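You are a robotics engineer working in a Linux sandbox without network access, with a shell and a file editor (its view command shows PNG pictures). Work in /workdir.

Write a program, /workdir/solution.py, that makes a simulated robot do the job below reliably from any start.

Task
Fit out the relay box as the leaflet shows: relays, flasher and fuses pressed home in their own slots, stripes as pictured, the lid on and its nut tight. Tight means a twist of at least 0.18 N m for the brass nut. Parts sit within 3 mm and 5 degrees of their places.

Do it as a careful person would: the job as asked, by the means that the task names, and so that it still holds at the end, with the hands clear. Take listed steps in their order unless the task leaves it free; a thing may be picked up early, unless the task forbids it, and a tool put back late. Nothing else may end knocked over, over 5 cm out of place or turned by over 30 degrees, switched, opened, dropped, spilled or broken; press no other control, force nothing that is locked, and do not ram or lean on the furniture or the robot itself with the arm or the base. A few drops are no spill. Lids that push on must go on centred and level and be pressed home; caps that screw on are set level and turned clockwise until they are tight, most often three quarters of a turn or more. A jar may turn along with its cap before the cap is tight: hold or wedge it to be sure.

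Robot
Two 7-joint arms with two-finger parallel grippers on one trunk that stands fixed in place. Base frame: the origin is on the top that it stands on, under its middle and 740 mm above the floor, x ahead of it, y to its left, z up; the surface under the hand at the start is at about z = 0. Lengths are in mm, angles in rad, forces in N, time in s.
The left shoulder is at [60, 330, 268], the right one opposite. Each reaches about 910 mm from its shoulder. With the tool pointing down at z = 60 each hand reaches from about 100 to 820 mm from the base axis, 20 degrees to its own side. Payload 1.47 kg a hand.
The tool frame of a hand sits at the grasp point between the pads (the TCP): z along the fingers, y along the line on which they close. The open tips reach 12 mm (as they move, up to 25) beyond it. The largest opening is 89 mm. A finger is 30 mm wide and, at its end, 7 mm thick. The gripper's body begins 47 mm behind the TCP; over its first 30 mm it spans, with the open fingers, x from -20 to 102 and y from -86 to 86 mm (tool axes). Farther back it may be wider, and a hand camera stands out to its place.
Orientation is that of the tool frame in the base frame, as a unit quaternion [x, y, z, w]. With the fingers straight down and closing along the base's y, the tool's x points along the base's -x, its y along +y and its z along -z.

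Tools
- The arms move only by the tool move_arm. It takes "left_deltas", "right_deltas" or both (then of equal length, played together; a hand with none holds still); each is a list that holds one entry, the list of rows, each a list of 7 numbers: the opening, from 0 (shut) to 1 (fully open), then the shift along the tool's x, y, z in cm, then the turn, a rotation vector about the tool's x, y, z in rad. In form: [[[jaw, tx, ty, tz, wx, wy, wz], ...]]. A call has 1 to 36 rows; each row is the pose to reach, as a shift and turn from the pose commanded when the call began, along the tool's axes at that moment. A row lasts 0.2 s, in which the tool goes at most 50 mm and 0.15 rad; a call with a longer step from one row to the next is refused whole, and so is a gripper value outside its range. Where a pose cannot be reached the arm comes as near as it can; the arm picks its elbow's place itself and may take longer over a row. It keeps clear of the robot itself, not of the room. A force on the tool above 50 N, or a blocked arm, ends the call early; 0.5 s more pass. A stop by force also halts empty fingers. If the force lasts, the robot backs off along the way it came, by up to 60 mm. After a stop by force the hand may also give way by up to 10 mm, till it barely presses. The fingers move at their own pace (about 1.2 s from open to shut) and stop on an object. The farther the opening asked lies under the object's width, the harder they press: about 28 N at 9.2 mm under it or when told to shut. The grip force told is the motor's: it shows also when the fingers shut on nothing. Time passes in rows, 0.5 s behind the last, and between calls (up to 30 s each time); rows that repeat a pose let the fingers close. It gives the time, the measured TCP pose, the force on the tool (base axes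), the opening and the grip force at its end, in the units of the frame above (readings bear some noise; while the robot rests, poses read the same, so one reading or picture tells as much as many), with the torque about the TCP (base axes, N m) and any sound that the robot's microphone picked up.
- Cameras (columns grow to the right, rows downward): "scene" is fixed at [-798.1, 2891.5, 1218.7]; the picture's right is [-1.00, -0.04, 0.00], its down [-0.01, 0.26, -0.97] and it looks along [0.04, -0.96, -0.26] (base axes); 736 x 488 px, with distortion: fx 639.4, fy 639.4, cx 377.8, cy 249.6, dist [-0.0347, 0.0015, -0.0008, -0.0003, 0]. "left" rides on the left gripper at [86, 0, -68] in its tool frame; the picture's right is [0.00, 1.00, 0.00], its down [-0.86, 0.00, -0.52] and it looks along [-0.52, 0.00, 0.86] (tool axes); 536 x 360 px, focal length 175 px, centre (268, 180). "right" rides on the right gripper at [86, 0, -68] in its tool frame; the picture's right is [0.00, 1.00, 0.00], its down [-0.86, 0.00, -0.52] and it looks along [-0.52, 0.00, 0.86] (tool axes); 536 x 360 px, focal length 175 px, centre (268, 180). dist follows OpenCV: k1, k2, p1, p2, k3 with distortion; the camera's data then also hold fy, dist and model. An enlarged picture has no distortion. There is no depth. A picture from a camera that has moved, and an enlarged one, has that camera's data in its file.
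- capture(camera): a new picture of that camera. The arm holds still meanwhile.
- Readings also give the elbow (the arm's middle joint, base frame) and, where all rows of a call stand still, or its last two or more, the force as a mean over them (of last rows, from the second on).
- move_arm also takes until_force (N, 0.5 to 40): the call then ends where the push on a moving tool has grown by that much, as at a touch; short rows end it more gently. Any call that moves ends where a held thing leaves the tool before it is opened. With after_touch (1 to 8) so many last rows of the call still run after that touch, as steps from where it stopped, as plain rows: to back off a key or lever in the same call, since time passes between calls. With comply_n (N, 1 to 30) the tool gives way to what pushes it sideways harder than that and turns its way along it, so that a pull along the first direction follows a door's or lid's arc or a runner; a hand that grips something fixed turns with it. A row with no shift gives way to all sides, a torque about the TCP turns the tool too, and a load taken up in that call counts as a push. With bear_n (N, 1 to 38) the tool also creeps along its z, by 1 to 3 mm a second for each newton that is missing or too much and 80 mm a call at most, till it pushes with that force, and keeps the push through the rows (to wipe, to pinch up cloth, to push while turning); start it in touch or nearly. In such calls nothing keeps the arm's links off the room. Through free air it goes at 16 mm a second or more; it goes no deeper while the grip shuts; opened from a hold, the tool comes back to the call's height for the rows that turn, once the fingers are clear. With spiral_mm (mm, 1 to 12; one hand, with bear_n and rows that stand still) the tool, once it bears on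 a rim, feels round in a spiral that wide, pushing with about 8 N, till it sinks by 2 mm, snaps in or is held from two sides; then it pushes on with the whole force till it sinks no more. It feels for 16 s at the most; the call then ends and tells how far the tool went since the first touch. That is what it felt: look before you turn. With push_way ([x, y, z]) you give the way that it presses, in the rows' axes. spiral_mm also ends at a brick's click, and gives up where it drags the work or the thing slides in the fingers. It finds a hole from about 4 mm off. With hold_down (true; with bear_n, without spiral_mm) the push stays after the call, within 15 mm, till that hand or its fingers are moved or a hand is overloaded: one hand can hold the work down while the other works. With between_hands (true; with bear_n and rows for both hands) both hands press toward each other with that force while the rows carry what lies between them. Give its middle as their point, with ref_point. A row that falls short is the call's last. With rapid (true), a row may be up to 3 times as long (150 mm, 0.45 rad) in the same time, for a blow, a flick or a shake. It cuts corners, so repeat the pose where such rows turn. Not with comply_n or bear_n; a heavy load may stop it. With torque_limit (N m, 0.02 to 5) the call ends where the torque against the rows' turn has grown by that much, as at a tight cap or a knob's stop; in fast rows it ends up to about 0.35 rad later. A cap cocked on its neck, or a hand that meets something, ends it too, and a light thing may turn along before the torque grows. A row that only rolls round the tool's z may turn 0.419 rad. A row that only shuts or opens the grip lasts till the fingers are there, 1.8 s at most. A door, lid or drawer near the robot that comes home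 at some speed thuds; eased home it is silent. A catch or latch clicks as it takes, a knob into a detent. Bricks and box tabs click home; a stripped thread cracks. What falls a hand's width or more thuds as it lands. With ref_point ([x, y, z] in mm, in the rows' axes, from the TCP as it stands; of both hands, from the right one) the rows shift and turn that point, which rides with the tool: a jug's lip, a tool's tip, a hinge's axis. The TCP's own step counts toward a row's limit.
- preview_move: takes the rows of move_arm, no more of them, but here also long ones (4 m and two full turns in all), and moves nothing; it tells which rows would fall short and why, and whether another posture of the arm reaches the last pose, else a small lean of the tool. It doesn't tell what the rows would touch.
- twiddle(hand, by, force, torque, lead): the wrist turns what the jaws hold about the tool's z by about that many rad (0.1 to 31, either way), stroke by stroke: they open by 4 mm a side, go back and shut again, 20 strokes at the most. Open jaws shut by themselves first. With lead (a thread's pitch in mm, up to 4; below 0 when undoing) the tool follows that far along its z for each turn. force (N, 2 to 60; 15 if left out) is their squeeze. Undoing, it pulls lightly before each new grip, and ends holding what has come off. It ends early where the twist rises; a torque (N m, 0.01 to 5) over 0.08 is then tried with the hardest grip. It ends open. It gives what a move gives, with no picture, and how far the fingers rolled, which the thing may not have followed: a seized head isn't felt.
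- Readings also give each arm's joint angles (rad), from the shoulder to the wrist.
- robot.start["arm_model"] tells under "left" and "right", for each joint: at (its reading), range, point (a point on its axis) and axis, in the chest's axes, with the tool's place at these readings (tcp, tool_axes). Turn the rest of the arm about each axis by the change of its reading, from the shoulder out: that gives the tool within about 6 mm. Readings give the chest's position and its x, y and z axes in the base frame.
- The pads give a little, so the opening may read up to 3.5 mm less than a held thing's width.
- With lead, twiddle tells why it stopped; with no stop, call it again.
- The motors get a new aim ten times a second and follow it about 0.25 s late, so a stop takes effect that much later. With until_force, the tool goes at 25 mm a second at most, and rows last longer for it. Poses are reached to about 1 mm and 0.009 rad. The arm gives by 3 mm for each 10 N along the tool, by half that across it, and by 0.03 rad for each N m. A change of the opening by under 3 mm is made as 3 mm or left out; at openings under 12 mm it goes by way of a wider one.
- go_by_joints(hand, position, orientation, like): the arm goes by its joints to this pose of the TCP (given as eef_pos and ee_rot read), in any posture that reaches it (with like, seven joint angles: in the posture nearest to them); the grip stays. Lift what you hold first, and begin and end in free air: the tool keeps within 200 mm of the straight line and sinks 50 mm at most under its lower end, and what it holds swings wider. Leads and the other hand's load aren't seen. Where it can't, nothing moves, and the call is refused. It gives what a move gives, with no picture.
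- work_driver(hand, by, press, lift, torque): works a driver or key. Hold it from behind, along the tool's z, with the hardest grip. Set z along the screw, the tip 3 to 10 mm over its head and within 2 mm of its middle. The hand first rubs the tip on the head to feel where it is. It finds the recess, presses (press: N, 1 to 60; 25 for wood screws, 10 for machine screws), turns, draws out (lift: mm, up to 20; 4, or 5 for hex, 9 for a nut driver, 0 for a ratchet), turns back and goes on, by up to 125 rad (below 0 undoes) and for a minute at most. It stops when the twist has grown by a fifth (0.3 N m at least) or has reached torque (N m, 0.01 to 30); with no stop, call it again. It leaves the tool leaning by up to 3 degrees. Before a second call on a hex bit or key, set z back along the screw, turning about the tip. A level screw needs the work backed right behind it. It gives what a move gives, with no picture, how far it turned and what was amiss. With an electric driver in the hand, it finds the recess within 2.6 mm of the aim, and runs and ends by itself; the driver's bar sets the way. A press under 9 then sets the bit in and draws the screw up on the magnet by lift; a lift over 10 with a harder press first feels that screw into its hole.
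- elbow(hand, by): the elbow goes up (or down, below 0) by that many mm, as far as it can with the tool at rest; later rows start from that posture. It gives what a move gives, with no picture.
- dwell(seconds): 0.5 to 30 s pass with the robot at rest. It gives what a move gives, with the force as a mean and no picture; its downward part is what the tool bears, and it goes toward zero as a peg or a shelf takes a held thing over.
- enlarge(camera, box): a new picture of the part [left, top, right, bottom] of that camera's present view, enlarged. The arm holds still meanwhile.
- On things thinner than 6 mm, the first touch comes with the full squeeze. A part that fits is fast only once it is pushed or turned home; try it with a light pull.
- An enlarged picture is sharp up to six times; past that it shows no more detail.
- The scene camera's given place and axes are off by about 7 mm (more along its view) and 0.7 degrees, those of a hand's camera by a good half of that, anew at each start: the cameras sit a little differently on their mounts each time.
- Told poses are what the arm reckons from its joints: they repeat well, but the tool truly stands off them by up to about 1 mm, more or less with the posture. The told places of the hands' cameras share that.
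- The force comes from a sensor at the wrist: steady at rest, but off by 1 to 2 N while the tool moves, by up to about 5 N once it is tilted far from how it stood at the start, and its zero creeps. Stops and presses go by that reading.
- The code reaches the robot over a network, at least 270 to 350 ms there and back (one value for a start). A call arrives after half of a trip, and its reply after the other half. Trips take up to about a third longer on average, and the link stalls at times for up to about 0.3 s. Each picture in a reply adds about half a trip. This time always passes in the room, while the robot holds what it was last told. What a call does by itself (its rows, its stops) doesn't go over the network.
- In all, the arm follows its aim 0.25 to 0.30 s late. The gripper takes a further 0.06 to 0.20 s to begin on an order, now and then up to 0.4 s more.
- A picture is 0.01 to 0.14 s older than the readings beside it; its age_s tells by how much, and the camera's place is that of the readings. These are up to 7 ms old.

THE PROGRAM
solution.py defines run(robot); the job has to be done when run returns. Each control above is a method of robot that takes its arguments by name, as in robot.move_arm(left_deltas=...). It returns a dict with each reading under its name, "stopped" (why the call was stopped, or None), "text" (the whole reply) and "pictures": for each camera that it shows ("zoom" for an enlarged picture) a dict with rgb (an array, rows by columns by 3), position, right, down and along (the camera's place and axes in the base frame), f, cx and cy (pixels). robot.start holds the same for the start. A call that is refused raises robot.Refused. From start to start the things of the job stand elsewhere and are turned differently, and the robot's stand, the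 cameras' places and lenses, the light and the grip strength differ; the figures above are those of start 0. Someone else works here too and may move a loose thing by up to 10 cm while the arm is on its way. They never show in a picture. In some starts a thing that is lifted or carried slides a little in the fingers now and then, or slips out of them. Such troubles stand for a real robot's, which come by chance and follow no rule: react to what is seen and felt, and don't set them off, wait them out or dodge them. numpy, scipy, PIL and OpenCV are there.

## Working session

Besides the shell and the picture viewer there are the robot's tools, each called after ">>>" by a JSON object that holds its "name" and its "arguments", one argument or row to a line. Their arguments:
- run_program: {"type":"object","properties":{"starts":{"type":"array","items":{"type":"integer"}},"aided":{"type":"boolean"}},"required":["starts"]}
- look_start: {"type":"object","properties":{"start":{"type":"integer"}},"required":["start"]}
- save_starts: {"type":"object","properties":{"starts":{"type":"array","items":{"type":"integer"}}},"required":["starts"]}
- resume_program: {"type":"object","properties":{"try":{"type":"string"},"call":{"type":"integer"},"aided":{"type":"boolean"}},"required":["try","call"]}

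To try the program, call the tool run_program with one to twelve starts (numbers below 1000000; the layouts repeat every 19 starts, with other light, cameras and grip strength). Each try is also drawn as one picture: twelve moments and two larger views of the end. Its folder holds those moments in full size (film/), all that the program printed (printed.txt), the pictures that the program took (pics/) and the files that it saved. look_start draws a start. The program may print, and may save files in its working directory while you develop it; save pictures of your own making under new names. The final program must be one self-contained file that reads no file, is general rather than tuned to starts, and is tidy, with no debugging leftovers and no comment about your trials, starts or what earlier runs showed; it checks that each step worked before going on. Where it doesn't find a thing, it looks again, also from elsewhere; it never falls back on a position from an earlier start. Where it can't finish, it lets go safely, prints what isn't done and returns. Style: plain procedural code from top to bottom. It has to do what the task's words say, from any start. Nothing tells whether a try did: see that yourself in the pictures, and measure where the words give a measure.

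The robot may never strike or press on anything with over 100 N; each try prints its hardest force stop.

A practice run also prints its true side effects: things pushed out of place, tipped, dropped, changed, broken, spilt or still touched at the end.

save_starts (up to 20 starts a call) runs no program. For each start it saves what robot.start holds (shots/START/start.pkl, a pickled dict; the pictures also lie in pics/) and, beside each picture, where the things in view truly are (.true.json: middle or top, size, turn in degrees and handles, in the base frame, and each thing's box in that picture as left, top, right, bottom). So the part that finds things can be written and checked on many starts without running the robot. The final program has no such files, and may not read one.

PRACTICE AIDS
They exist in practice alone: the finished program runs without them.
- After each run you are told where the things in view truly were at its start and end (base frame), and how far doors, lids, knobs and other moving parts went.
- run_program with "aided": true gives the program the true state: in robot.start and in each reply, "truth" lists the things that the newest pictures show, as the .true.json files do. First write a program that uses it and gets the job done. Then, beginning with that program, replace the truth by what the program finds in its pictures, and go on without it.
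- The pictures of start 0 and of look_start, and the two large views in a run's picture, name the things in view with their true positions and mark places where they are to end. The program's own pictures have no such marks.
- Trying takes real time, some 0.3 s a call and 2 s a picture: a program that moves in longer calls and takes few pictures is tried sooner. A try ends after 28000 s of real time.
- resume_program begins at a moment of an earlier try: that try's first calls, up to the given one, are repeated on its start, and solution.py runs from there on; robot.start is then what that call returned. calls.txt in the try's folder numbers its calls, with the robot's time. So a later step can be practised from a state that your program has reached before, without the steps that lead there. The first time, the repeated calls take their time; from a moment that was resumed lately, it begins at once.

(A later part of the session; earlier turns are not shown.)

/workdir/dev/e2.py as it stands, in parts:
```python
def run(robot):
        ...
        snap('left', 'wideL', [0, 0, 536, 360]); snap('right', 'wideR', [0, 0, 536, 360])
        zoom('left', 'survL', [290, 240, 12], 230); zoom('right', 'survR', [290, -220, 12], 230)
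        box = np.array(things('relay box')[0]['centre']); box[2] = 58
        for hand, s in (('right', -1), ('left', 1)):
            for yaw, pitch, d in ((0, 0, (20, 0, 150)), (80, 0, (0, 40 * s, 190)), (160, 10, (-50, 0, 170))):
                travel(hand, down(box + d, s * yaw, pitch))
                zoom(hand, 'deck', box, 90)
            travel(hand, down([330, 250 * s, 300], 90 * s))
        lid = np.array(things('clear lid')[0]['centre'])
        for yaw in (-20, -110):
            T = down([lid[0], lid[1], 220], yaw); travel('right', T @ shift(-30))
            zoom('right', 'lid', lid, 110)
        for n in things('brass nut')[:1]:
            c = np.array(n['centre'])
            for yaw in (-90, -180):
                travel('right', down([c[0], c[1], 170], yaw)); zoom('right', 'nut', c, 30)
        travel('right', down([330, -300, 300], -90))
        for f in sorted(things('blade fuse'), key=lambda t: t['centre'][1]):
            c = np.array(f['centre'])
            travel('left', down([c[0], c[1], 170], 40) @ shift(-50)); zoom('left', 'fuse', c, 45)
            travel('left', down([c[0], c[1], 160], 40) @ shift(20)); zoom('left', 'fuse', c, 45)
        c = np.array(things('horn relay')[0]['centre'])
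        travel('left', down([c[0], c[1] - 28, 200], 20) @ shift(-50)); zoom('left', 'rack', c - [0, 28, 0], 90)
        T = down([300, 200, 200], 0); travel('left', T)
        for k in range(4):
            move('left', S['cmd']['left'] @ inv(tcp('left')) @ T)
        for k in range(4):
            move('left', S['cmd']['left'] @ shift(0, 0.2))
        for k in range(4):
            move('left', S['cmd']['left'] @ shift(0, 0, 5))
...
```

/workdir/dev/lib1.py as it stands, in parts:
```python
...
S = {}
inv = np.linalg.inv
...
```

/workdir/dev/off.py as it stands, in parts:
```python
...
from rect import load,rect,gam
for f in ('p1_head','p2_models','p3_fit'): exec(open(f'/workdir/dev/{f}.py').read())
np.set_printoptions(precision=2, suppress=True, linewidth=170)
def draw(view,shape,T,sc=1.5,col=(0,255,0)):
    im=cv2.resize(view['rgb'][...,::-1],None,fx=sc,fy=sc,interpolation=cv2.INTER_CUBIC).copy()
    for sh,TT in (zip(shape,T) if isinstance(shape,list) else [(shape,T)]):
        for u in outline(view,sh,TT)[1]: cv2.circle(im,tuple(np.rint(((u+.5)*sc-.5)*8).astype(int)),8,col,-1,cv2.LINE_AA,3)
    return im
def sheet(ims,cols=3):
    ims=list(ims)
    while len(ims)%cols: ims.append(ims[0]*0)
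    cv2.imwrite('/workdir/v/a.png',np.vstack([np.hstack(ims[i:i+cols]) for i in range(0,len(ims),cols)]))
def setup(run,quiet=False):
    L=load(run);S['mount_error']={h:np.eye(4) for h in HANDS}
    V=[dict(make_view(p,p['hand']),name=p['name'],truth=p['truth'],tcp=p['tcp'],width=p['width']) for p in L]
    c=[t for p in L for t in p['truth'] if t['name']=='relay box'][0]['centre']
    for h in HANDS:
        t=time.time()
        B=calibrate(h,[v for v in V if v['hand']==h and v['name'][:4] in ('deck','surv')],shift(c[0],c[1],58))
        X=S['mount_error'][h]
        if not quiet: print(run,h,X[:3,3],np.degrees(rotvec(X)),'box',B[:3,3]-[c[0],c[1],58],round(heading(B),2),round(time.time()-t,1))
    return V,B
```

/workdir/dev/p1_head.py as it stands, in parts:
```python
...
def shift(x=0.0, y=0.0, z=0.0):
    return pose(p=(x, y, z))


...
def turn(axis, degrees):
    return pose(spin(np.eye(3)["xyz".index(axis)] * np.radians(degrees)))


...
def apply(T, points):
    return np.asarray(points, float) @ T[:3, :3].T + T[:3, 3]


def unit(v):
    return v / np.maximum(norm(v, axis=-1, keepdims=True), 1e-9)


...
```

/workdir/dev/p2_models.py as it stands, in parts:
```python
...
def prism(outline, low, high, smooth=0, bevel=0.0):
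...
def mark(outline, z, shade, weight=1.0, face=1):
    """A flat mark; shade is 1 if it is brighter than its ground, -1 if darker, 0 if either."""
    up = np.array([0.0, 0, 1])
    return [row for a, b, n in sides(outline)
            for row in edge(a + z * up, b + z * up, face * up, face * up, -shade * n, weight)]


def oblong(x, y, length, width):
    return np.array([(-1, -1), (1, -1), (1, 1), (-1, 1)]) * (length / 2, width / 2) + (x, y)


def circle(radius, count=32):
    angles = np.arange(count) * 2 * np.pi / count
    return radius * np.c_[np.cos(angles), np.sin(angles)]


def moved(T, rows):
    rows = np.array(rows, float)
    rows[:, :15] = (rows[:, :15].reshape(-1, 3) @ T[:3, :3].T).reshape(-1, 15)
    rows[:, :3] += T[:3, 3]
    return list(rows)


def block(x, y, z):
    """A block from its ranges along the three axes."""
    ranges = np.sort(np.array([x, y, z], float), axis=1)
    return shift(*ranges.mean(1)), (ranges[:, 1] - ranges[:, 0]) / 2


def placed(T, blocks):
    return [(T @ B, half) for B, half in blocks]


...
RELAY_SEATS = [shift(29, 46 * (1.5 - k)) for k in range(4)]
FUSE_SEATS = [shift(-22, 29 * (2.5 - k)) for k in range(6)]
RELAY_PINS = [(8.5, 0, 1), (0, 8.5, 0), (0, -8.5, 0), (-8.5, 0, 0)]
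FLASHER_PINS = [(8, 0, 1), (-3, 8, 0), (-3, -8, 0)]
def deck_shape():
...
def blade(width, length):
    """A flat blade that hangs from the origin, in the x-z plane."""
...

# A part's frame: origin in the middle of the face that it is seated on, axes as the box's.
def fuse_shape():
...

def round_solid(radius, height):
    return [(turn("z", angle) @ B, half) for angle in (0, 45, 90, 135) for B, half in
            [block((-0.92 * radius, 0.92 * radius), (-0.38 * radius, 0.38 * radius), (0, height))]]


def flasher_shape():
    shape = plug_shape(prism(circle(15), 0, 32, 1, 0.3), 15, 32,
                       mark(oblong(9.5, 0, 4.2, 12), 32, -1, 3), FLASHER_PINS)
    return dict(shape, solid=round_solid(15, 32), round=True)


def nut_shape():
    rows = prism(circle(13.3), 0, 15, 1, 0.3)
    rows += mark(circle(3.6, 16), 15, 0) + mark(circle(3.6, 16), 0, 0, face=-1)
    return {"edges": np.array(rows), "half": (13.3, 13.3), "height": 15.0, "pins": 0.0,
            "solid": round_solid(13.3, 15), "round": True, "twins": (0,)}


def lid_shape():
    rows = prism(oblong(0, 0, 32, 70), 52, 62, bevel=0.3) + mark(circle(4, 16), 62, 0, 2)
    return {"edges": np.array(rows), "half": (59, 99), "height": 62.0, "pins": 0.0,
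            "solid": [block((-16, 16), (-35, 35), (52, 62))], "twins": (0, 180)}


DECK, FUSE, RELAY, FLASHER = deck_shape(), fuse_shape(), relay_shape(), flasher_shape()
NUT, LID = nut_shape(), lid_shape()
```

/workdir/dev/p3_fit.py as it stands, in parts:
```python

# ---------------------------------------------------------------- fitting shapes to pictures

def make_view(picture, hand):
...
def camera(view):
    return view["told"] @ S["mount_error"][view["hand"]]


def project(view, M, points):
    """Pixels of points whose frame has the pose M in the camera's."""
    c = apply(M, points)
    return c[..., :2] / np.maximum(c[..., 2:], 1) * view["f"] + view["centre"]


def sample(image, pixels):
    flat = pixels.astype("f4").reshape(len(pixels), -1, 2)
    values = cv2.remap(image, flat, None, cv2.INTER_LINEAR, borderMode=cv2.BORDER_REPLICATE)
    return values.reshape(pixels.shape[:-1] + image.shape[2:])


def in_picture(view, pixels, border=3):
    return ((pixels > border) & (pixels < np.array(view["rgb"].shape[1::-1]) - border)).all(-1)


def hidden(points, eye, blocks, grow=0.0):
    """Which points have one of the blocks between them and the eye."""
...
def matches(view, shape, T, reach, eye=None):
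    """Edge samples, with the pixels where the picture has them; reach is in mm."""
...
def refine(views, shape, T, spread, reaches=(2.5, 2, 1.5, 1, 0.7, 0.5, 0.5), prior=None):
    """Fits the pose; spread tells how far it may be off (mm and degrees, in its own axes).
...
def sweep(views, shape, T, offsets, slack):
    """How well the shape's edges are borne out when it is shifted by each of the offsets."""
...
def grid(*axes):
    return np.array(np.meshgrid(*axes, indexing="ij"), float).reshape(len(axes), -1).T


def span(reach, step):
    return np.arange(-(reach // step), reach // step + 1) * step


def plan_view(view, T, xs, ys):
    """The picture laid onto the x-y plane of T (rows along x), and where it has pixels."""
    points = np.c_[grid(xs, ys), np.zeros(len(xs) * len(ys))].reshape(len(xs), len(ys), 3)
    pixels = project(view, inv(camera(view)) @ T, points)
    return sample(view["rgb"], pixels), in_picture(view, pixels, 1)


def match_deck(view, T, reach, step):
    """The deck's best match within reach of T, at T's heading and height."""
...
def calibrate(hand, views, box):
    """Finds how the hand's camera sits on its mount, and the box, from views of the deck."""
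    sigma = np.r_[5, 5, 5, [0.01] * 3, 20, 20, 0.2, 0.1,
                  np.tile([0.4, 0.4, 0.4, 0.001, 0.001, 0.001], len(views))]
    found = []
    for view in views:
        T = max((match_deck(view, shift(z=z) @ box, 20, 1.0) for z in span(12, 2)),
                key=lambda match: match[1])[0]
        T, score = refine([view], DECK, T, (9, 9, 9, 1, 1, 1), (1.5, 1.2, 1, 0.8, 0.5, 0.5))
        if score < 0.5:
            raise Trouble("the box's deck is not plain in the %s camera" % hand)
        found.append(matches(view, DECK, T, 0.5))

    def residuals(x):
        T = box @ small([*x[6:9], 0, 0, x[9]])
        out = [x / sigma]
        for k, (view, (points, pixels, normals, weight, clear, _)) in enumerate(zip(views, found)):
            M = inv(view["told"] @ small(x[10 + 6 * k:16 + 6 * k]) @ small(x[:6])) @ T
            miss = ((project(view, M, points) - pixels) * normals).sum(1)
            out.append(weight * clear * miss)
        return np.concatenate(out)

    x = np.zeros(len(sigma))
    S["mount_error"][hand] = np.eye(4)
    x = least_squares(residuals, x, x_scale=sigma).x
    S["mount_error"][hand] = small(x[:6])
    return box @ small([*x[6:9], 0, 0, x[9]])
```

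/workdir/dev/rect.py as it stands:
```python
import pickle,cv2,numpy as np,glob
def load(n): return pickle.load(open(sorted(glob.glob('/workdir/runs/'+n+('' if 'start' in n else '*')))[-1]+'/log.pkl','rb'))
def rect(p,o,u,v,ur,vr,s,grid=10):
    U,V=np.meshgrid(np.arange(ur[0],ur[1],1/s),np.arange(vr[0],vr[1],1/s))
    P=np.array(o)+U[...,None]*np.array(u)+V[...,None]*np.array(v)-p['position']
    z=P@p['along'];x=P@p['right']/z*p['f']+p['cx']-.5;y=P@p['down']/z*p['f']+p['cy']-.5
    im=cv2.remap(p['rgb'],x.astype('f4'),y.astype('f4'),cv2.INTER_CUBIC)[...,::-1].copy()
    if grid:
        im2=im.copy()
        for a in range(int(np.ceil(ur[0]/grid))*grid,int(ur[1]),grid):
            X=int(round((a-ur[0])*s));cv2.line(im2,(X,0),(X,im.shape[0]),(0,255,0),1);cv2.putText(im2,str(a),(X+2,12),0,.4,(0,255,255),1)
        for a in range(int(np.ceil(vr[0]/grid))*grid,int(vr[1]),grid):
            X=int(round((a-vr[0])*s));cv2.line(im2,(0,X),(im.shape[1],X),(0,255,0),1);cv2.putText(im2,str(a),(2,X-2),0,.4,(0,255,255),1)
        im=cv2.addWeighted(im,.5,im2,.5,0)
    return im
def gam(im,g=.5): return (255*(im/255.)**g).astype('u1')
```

View /workdir/v/a.png

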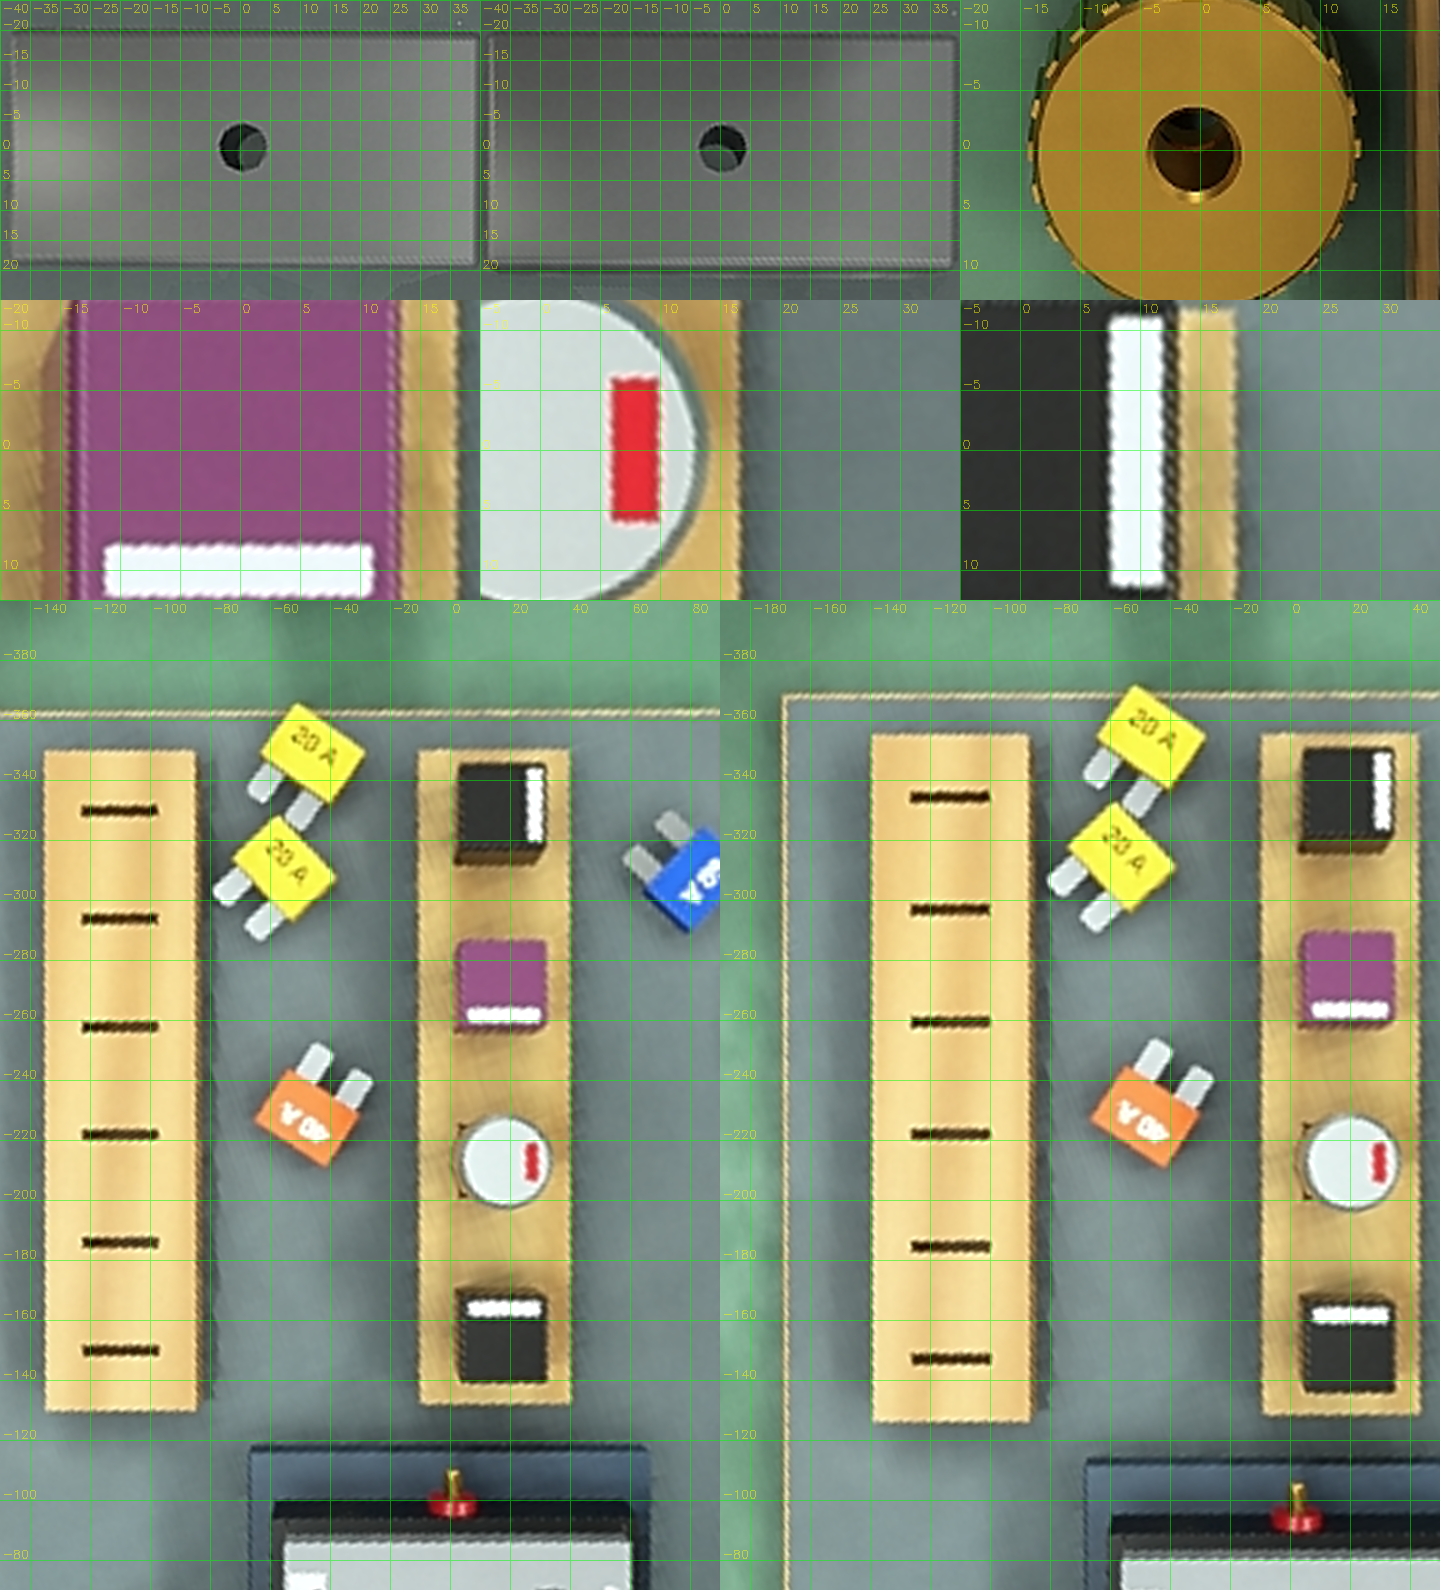

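>>> {"name": "save_starts", "arguments": {
  "starts": [19,20,21,22,23,24,25,26,27,28,29,30,31,32,33,34,35,36,37]
}}

```text
shots/19: start.pkl, pics/000_scene.true.json, pics/000_right.true.json, pics/000_left.true.json
shots/20: start.pkl, pics/000_scene.true.json, pics/000_right.true.json, pics/000_left.true.json
shots/21: start.pkl, pics/000_scene.true.json, pics/000_right.true.json, pics/000_left.true.json
shots/22: start.pkl, pics/000_scene.true.json, pics/000_right.true.json, pics/000_left.true.json
shots/23: start.pkl, pics/000_scene.true.json, pics/000_right.true.json, pics/000_left.true.json
shots/24: start.pkl, pics/000_scene.true.json, pics/000_right.true.json, pics/000_left.true.json
shots/25: start.pkl, pics/000_scene.true.json, pics/000_right.true.json, pics/000_left.true.json
shots/26: start.pkl, pics/000_scene.true.json, pics/000_right.true.json, pics/000_left.true.json
shots/27: start.pkl, pics/000_scene.true.json, pics/000_right.true.json, pics/000_left.true.json
shots/28: start.pkl, pics/000_scene.true.json, pics/000_right.true.json, pics/000_left.true.json
shots/29: start.pkl, pics/000_scene.true.json, pics/000_right.true.json, pics/000_left.true.json
shots/30: start.pkl, pics/000_scene.true.json, pics/000_right.true.json, pics/000_left.true.json
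shots/31: start.pkl, pics/000_scene.true.json, pics/000_right.true.json, pics/000_left.true.json
shots/32: start.pkl, pics/000_scene.true.json, pics/000_right.true.json, pics/000_left.true.json
shots/33: start.pkl, pics/000_scene.true.json, pics/000_right.true.json, pics/000_left.true.json
shots/34: start.pkl, pics/000_scene.true.json, pics/000_right.true.json, pics/000_left.true.json
shots/35: start.pkl, pics/000_scene.true.json, pics/000_right.true.json, pics/000_left.true.json
shots/36: start.pkl, pics/000_scene.true.json, pics/000_right.true.json, pics/000_left.true.json
shots/37: start.pkl, pics/000_scene.true.json, pics/000_right.true.json, pics/000_left.true.json
```

```bash
cd /workdir
cat > /tmp/a.py <<'E'
exec(open('/workdir/dev/off.py').read())
import json,collections
S['mount_error']={h:np.eye(4) for h in HANDS}
D=collections.defaultdict(list)
for s in range(38):
    st=pickle.load(open(f'/workdir/shots/{s}/start.pkl','rb'))
    for h in HANDS:
        v=make_view(st['pictures'][h],h)
        th=json.load(open(f'/workdir/shots/{s}/pics/000_{h}.true.json'))['things']
        bx=[t for t in th if t['name']=='relay box']
        if not bx: continue
        c=bx[0]['centre'];B,sc=match_deck(v,shift(c[0],c[1],58),16,2.)
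        if sc<.4: continue
        off=B[:3,3]-[c[0],c[1],58]
        def col(p,r=7):
            rgb,ok=plan_view(v,shift(*(p+off)),span(r,1),span(r,1));return rgb.reshape(-1,3).astype(float) if ok.all() else None
        d=col(np.array([c[0]+8,c[1]+40,58]),8)
        if d is None: continue
        d=np.median(d,0);g=d.mean()/d
        D['deck'].append([*(d/d.mean()),d.mean()])
        def add(n,p,r=7,top=False):
            x=col(np.array(p,float),r)
            if x is None: return
            x=(x*g).clip(0,255);hsv=cv2.cvtColor((x/255).astype('f4')[None],cv2.COLOR_RGB2HSV)[0]
            if top: x=x[np.argsort(-hsv[:,1]*hsv[:,2])[:len(x)//3]]
            m=np.median(x,0);hsv=cv2.cvtColor((m/255).astype('f4')[None,None],cv2.COLOR_RGB2HSV)[0,0]
            D[n].append([(hsv[0]+30)%360-30,hsv[1],m.max()/d.mean()])
        F=[t for t in th if t['name']=='blade fuse']
        if len(F)==6:
            for n,t in zip('green orange yellow blue yellow red'.split(),F):
                if t['tilt']: add(n,t['centre'],9,True)
        for t in th:
            if t['name']=='horn relay': add('purple',np.add(t['centre'],[0,3,18]),5)
            if t['name']=='lamp relay': add('black',np.add(t['centre'],[-2,-2,18]),4)
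            if t['name']=='flasher can': add('can',np.add(t['centre'],[-4,0,21]),4)
            if t['name']=='brass nut': add('nut',np.add(t['centre'],[0,0,7]),10,True)
            if t['name']=='clear lid':
                a=np.radians(t['yaw']);add('handle',np.add(t['centre'],[20*np.cos(a),20*np.sin(a),31]),8)
        add('wood',[c[0]-110,c[1]+204,30],5);add('board',[c[0]-150,c[1]+60,12]);add('table',[c[0]-200,c[1]+100,0]);add('table',[c[0]+120,c[1]+390,0])
for n,x in D.items():
    print(n,len(x),*[np.percentile(np.array(x)[:,k],[0,5,50,95,100]) for k in range(len(x[0]))])
E
python3 /tmp/a.py
```

```text
deck 70 [0.9  0.94 0.99 1.03 1.04] [0.99 0.99 1.   1.02 1.02] [0.96 0.97 1.01 1.06 1.09] [166.67 175.57 197.83 219.03 241.67]
green 62 [ 20.94 123.36 130.6  131.96 134.43] [0.04 0.23 0.61 0.66 0.72] [0.44 0.85 0.95 1.17 1.21]
orange 59 [ 8.17 17.16 22.37 27.95 37.32] [0.18 0.25 0.7  0.79 0.82] [0.71 1.04 1.22 1.37 1.41]
blue 61 [ 45.65 219.24 222.33 225.87 226.55] [0.05 0.26 0.69 0.78 0.79] [0.94 0.96 1.09 1.23 1.39]
yellow 120 [-0.48 41.   52.62 58.98 64.94] [0.06 0.16 0.71 0.87 0.91] [0.33 0.82 1.26 1.4  1.47]
red 57 [-3.33 -3.08 -2.03 -0.14 29.75] [0.07 0.41 0.76 0.83 0.85] [0.68 1.03 1.15 1.26 1.32]
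handle 44 [196.81 199.3  220.16 266.91 300.  ] [0.01 0.01 0.03 0.07 0.08] [0.37 0.38 0.44 0.5  0.54]
black 140 [-28.88   0.18  30.3  211.68 292.57] [0.   0.01 0.05 0.11 0.47] [0.19 0.21 0.27 0.84 1.08]
purple 70 [-26.61 318.98 321.29 327.4  328.8 ] [0.14 0.17 0.41 0.49 0.5 ] [0.7  0.73 0.8  1.04 1.06]
can 70 [ -1.43  11.06  46.92 216.79 320.51] [0.   0.01 0.02 0.05 0.06] [0.96 1.02 1.17 1.31 1.36]
wood 49 [32.02 32.83 35.21 41.21 46.03] [0.37 0.4  0.45 0.55 0.55] [1.02 1.04 1.21 1.28 1.35]
board 27 [178.67 179.56 186.58 194.56 196.76] [0.07 0.07 0.09 0.1  0.11] [0.7  0.72 0.77 0.79 0.81]
table 77 [132.6  133.8  139.05 143.51 146.17] [0.2  0.21 0.25 0.27 0.28] [0.72 0.76 0.81 0.87 0.91]
nut 22 [35.23 36.2  39.26 61.   63.67] [0.17 0.25 0.68 0.75 0.76] [0.66 0.68 0.97 1.32 1.34]
```

```bash
cd /workdir; python3 - <<'E'
s=open('dev/p2_models.py').read()
a=s.index("# A part's frame:")
s=s[:a]+'''def round_solid(radius, height):
    B, half = block((-0.92 * radius, 0.92 * radius), (-0.38 * radius, 0.38 * radius), (0, height))
    return [(turn("z", angle) @ B, half) for angle in (0, 45, 90, 135)]


# A part's frame has its origin in the middle of the face that it is seated on, and the box's
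# axes once it is home.  Its rests are the ways in which it can lie, each with the turn about
# the vertical after which it looks the same; its twins are the turns that leave it unchanged.
UPRIGHT, INVERTED, LYING = np.eye(4), turn("x", 180), turn("x", 90)


def fuse_shape():
    rows = prism(oblong(0, 0, 29.2, 8.9), 0, 21.6, bevel=0.15)
    for x in (-8.4, 8.4):
        rows += moved(shift(x), blade(8.2, 12.7))
    body = block((-14.6, 14.6), (-4.45, 4.45), (0, 21.6))
    return {"edges": np.array(rows), "half": (14.6, 4.45), "height": 21.6, "pins": 12.7,
            "solid": [body], "blocks": [body, block((-12.5, 12.5), (-0.5, 0.5), (-12.7, 0))],
            "rests": [(LYING, 360), (UPRIGHT, 180), (INVERTED, 180), (turn("y", 90), 360)],
            "twins": (0, 180)}


def plug_shape(rows, half, height, pins, solid, rolls):
    for x, y, across in pins:
        rows += moved(shift(x, y) @ turn("z", 90 * across), blade(6.3, 11))
    return {"edges": np.array(rows), "half": (half, half), "height": height, "pins": 11.0,
            "solid": solid, "blocks": solid + [block((-11.7, 9), (-9, 9), (-11, 0))],
            "rests": [(UPRIGHT, 360), (INVERTED, 360)]
            + [(LYING @ turn("z", roll), 360) for roll in rolls], "twins": (0,)}


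def relay_shape():
    rows = prism(oblong(0, 0, 28, 28), 0, 26, bevel=0.3) + mark(oblong(10, 0, 4.2, 22.2), 26, 1, 2)
    return plug_shape(rows, 14, 26, RELAY_PINS, [block((-14, 14), (-14, 14), (0, 26))],
                      range(0, 360, 90))


def flasher_shape():
    rows = prism(circle(15), 0, 32, 1, 0.4) + mark(oblong(8.5, 0, 4.2, 12), 32, -1, 3)
    return dict(plug_shape(rows, 15, 32, FLASHER_PINS, round_solid(15, 32), range(0, 360, 45)),
                round=True)


def nut_shape():
    rows = prism(circle(13.3), 0, 15, 1, 0.2)
    rows += mark(circle(3.7, 16), 15, 0) + mark(circle(3.7, 16), 0, 0, face=-1)
    solid = round_solid(13.3, 15)
    return {"edges": np.array(rows), "half": (13.3, 13.3), "height": 15.0, "pins": 0.0,
            "solid": solid, "blocks": solid, "round": True, "twins": (0,),
            "rests": [(UPRIGHT, 1), (turn("x", 30), 360), (turn("x", 60), 360), (LYING, 180)]}


def lid_shape():
    """The lid is told by its handle; the clear cover hangs 52 mm below that."""
    rows = prism(oblong(0, 0, 40, 80), 0, 10, bevel=0.4) + mark(circle(4, 16), 10, 0, 2)
    handle = block((-20, 20), (-40, 40), (0, 10))
    return {"edges": np.array(rows), "half": (20, 40), "height": 10.0, "pins": 52.0,
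            "solid": [handle], "blocks": [handle, block((-59, 59), (-99, 99), (-52, 0))],
            "rests": [(UPRIGHT, 180)], "twins": (0, 180)}


DECK, FUSE, RELAY, FLASHER = deck_shape(), fuse_shape(), relay_shape(), flasher_shape()
NUT, LID = nut_shape(), lid_shape()

# What the box stands on and is made of, in its own frame.
BOARD = block((-170, 100), (-370, 370), (-58, -46))
RACKS = [block((-135, -85), (130, 350), (-46, -28)), block((-10, 40), (132, 350), (-46, -28))]
HOUSING = [block((-68, 68), (-115, 115), (-46, -36)), block((-59, 59), (-99, 99), (-36, -6)),
           block((-8, 8), (-115, 115), (-36, -14)), block((-54, 54), (-94, 94), (-6, 0))]
TABLE = block((-2000, 2000), (-2000, 2000), (-100, 0))

# Each kind of part: its shape and its paint, as hue, hue tolerance, least and most
# saturation, and least and most brightness (the deck's is 1).
KINDS = {"black relay": (RELAY, (0, 999, -1, 0.6, -1, 0.38)),
         "purple relay": (RELAY, (321, 20, 0.2, 2, 0.3, 2)),
         "flasher": (FLASHER, (0, 999, -1, 0.13, 0.9, 2)),
         "green fuse": (FUSE, (130, 18, 0.38, 2, 0.45, 2)),
         "orange fuse": (FUSE, (21, 9, 0.45, 2, 0.6, 2)),
         "yellow fuse": (FUSE, (56, 10, 0.3, 2, 0.6, 2)),
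         "blue fuse": (FUSE, (222, 14, 0.45, 2, 0.62, 2)),
         "red fuse": (FUSE, (-2, 11, 0.45, 2, 0.55, 2)),
         "lid": (LID, (0, 999, -1, 0.1, 0.25, 0.62)),
         "nut": (NUT, (40, 10, 0.55, 2, 0.25, 1.2))}

# The leaflet's steps, with the seats counted from its left.
PLUGS = [*zip(["black relay", "black relay", "purple relay", "flasher"], RELAY_SEATS),
         *zip(["green fuse", "orange fuse", "yellow fuse", "blue fuse", "yellow fuse", "red fuse"],
              FUSE_SEATS)]

'''
open('dev/p2_models.py','w').write(s)
E
cat > dev/p4_find.py <<'E'

# ---------------------------------------------------------------- finding parts

def middle(shape, T):
    return apply(T, (0, 0, shape["height"] / 2))


def hsv_of(view):
    if "hsv" not in view:
        balanced = cv2.GaussianBlur(view["rgb"], (0, 0), 0.8) / S["white"][view["hand"]]
        view["hsv"] = cv2.cvtColor(balanced.astype("f4"), cv2.COLOR_RGB2HSV)
    return view["hsv"]


def paint_match(hsv, kind):
    hue, tolerance, pale, vivid, dark, bright = KINDS[kind][1]
    h, s, v = np.moveaxis(hsv, -1, 0)
    margins = [(tolerance - np.abs((h - hue + 180) % 360 - 180)) / 6,
               (s - pale) / 0.1, (vivid - s) / 0.06, (v - dark) / 0.12, (bright - v) / 0.12]
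    return np.clip(np.min(margins, axis=0) + 0.5, 0, 1).astype("f4")


def paint_map(view, kind):
    cache = view.setdefault("paint", {})
    if kind not in cache:
        cache[kind] = paint_match(hsv_of(view), kind)
    return cache[kind]


def sees(view, point, border=8):
    eye = camera(view)
    return (in_picture(view, project(view, inv(eye), point), border)
            and not hidden(point[None], eye[:3, 3], view["hide"])[0])


def paint_share(views, kind, T):
    """How much of the part's body shows its paint, in the view that shows it best."""
    shape, shares = KINDS[kind][0], [0.0]
    points = apply(T, grid(*[(-0.6, 0, 0.6)] * 3) * (*shape["half"], shape["height"] / 2)
                   + (0, 0, shape["height"] / 2))
    for view in views:
        pixels = project(view, inv(camera(view)), points)
        shown = in_picture(view, pixels) & ~hidden(points, camera(view)[:3, 3], view["hide"])
        if shown.sum() > 8:
            shares.append(sample(paint_map(view, kind), pixels[shown]).mean())
    return max(shares)


def patches(view, kind, height):
    """Places where the view shows a patch of the kind's paint and of about its size."""
    scale = view["f"] / norm(camera(view)[:3, 3] - (*ground_point(view, height)[:2], height))
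    radius = (20 if kind == "lid" else 10) * scale
    paint = paint_map(view, kind)
    inner, outer = (cv2.GaussianBlur(paint, (0, 0), k * radius) for k in (0.55, 2.2))
    merit = inner - outer
    size = 2 * int(radius) + 1
    rows, columns = np.nonzero((merit > 0.16) & (merit == cv2.dilate(merit, np.ones((size, size)))))
    return [(merit[i, j], ground_point(view, height, (j, i))) for i, j in zip(rows, columns)]


def ground_point(view, height, pixel=None):
    """Where the ray through a pixel (else through the picture's middle) meets a level plane."""
    pixel = np.array(view["rgb"].shape[1::-1]) / 2 if pixel is None else pixel
    eye = camera(view)
    ray = eye[:3, :3] @ np.r_[(pixel - view["centre"]) / view["f"], 1]
    return eye[:3, 3] + ray * (height - eye[2, 3]) / min(ray[2], -0.05)


def locate(views, kind, point, reach=12, depth=24):
    """Searches round a point, first in the first view, for a part lying in any way."""
    shape, first = KINDS[kind][0], views[0]
    centred = shift(z=-shape["height"] / 2)
    offsets = grid(span(reach, 1.5), span(reach, 1.5), [0])
    paint = cv2.blur(paint_map(first, kind), (9, 9))
    painted = 0.7 + 0.3 * sample(paint, project(first, inv(camera(first)), point + offsets))
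    rough = []
    for rest, period in shape["rests"]:
        best = []
        for yaw in range(0, period, 5 if shape is LID else 10):
            T = shift(*point) @ turn("z", yaw) @ rest @ centred
            scores = sweep([first], shape, T, offsets, 1.2) * painted
            best.append((scores.max(), shift(*offsets[scores.argmax()]) @ T))
        rough += sorted(best, key=lambda guess: -guess[0])[:3]
    rough.sort(key=lambda guess: -guess[0])
    leans = [np.eye(4)]
    if shape is FUSE and len(views) > 1:
        leans += [turn("z", way) @ turn("x", 22) @ turn("z", -way) for way in range(0, 360, 45)]
    guesses = []
    for _, T in rough[:8]:
        centre = middle(shape, T)
        ray = unit(centre - camera(first)[:3, 3])
        offsets = (span(depth * (len(views) > 1), 1.5)[:, None, None] * ray
                   + grid((-1.5, 0, 1.5), (-1.5, 0, 1.5), [0])).reshape(-1, 3)
        for lean in leans:
            leant = shift(*centre) @ lean @ shift(*-centre) @ T
            scores = sweep(views, shape, leant, offsets, 1.2)
            guesses.append((scores.max(), shift(*offsets[scores.argmax()]) @ leant))
    guesses.sort(key=lambda guess: -guess[0])
    tilt = 10 if len(views) > 1 else 2
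    fits = [refine(views, shape, T, (4, 4, 4, tilt, tilt, tilt)) for _, T in guesses[:6]]
    T, score = max(fits, key=lambda fit: fit[1])
    return {"kind": kind, "T": T, "score": score, "paint": paint_share(views, kind, T)}

E
sed -i "s/('p1_head','p2_models','p3_fit')/('p1_head','p2_models','p3_fit','p4_find')/" dev/off.py
python3 - <<'E'
s=open('/workdir/dev/p3_fit.py').read()
s=s.replace("    found = []\n    for view in views:\n        T = max(","    found, whites = [], []\n    for view in views:\n        T = max(")
s=s.replace("        found.append(matches(view, DECK, T, 0.5))\n","""        found.append(matches(view, DECK, T, 0.5))
        rgb, valid = plan_view(view, T, span(50, 2), span(90, 2))
        whites.append(np.median(rgb[valid], axis=0))
    S["white"][hand] = np.median(whites, axis=0)
""")
open('/workdir/dev/p3_fit.py','w').write(s)
s=open('/workdir/dev/off.py').read()
s=s.replace("for h in HANDS}\n","for h in HANDS};S['white']={}\n")
open('/workdir/dev/off.py','w').write(s)
E
cat > /tmp/a.py <<'E'
exec(open('/workdir/dev/off.py').read())
ims=[]
for s in (1,9,10,12):
    V,B=setup(f'005_start{s}',True)
    hide=placed(B,RACKS+HOUSING)
    for v in V: v['hide']=[(T,h-1) for T,h in hide]
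    F=[v for v in V if v['name']=='fuse']
    jobs=[]
    for a,b in zip(F[::2],F[1::2]):
        c=ground_point(a,18)
        cand=sorted(((norm(p-c),k,p) for k in KINDS if 'fuse' in k for m,p in patches(a,k,18)),key=lambda x:x[0])
        jobs.append(([a,b],cand[0][1],cand[0][2]))
    for n in ('lid','nut'):
        W=[v for v in V if v['name']==n];jobs.append((W,n,ground_point(W[0],70 if n=='lid' else 15)))
    for W,k,p in jobs:
        t=time.time();r=locate(W,k,p);c=middle(KINDS[k][0],r['T'])
        tc=r['T']@[0,0,(21.6-12.7)/2 if 'fuse' in k else 7.5 if k=='nut' else -21,1]
        tr=min((x for x in W[0]['truth'] if 'centre' in x),key=lambda x:norm(x['centre']-tc[:3]))
        print(s,k,'score %.2f paint %.2f'%(r['score'],r['paint']),'err',tc[:3]-tr['centre'],'tilt %.0f/%d'%(np.degrees(np.arccos(r['T'][2,2])),tr['tilt']),'roll %.0f'%np.degrees(np.arcsin(r['T'][2,0])),'%.1fs'%(time.time()-t))
        if tr['tilt'] not in (0,90) or r['score']<.7 or k=='nut' and s==9: ims+=[draw(v,KINDS[k][0],r['T'],1)[60:300,118:418] for v in W]
sheet(ims[:24],6)
E
python3 /tmp/a.py
```

```text
1 green fuse score 0.83 paint 0.87 err [-0.19  0.41 -1.22] tilt 90/90 roll 1 0.6s
1 orange fuse score 0.92 paint 0.89 err [ 0.06 -0.37 -0.34] tilt 90/90 roll 3 0.6s
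1 red fuse score 0.89 paint 0.85 err [ 0.07  0.24 -1.36] tilt 88/90 roll 3 0.6s
1 blue fuse score 0.76 paint 0.83 err [-0.01  0.47 -1.48] tilt 92/90 roll 2 0.6s
1 yellow fuse score 0.80 paint 0.97 err [-0.03 -0.02 -2.51] tilt 89/90 roll -1 0.6s
1 yellow fuse score 0.89 paint 0.95 err [-1.02 -0.6  -0.83] tilt 90/90 roll 0 0.6s
1 lid score 0.62 paint 0.76 err [ 2.83 -3.04 -2.46] tilt 5/0 roll -5 0.3s
1 nut score 0.77 paint 0.93 err [ 0.48 -0.45 -0.44] tilt 4/0 roll -2 0.4s
9 green fuse score 0.86 paint 0.83 err [ 1.09  0.49 -2.07] tilt 91/90 roll 1 0.6s
9 orange fuse score 0.86 paint 1.00 err [ 0.    1.06 -1.02] tilt 90/90 roll -1 0.6s
9 blue fuse score 0.72 paint 0.99 err [0.97 1.07 9.53] tilt 167/0 roll -13 0.7s
9 yellow fuse score 0.78 paint 1.00 err [ 0.16  0.32 -1.56] tilt 89/90 roll -1 0.6s
9 red fuse score 0.92 paint 0.90 err [ 0.02  1.58 -1.15] tilt 90/90 roll -4 0.5s
9 yellow fuse score 0.89 paint 0.95 err [-0.48  0.66 -0.37] tilt 92/90 roll -4 0.5s
9 lid score 0.80 paint 0.79 err [ 1.44 -0.71 -3.58] tilt 2/0 roll 1 0.3s
9 nut score 0.65 paint 0.78 err [ 0.28 -0.55  0.28] tilt 89/90 roll -1 0.4s
10 orange fuse score 0.87 paint 0.98 err [-0.5   0.84 -1.16] tilt 91/90 roll -0 0.5s
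10 yellow fuse score 0.84 paint 0.98 err [-0.26  0.86 -0.78] tilt 92/90 roll -3 0.5s
10 red fuse score 0.50 paint 0.42 err [-6.7  -0.84  2.2 ] tilt 160/126 roll 18 0.5s
10 yellow fuse score 0.81 paint 1.00 err [ 0.01  0.85 -0.43] tilt 87/90 roll 4 0.5s
10 blue fuse score 0.74 paint 0.92 err [-0.21  0.02 -1.63] tilt 89/90 roll -1 0.5s
10 green fuse score 0.83 paint 0.89 err [-0.15  1.04 -0.9 ] tilt 102/102 roll -29 0.5s
10 lid score 0.77 paint 0.93 err [-0.54 -1.83 -1.27] tilt 1/0 roll -1 0.3s
10 nut score 0.77 paint 0.87 err [-0.2  -1.53  0.24] tilt 6/0 roll -4 0.4s
12 red fuse score 0.87 paint 0.99 err [ 0.36  0.35 -3.01] tilt 80/90 roll -0 0.5s
12 orange fuse score 0.83 paint 0.97 err [ 0.73  0.53 -1.71] tilt 92/90 roll -1 0.5s
12 green fuse score 0.81 paint 0.85 err [-0.59 -0.62 -0.1 ] tilt 90/90 roll 26 0.5s
12 yellow fuse score 0.78 paint 1.00 err [-0.26 -0.12 -1.56] tilt 90/90 roll 0 0.5s
12 blue fuse score 0.85 paint 0.89 err [-0.44  0.32 -0.7 ] tilt 88/90 roll -2 0.5s
12 yellow fuse score 0.86 paint 0.98 err [-0.39 -0.09 -1.28] tilt 89/90 roll 2 0.6s
12 lid score 0.82 paint 0.78 err [ 0.31 -1.61 -2.69] tilt 2/0 roll -1 0.3s
12 nut score 0.77 paint 0.89 err [-0.88 -0.42 -0.5 ] tilt 5/0 roll -4 0.4s
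```

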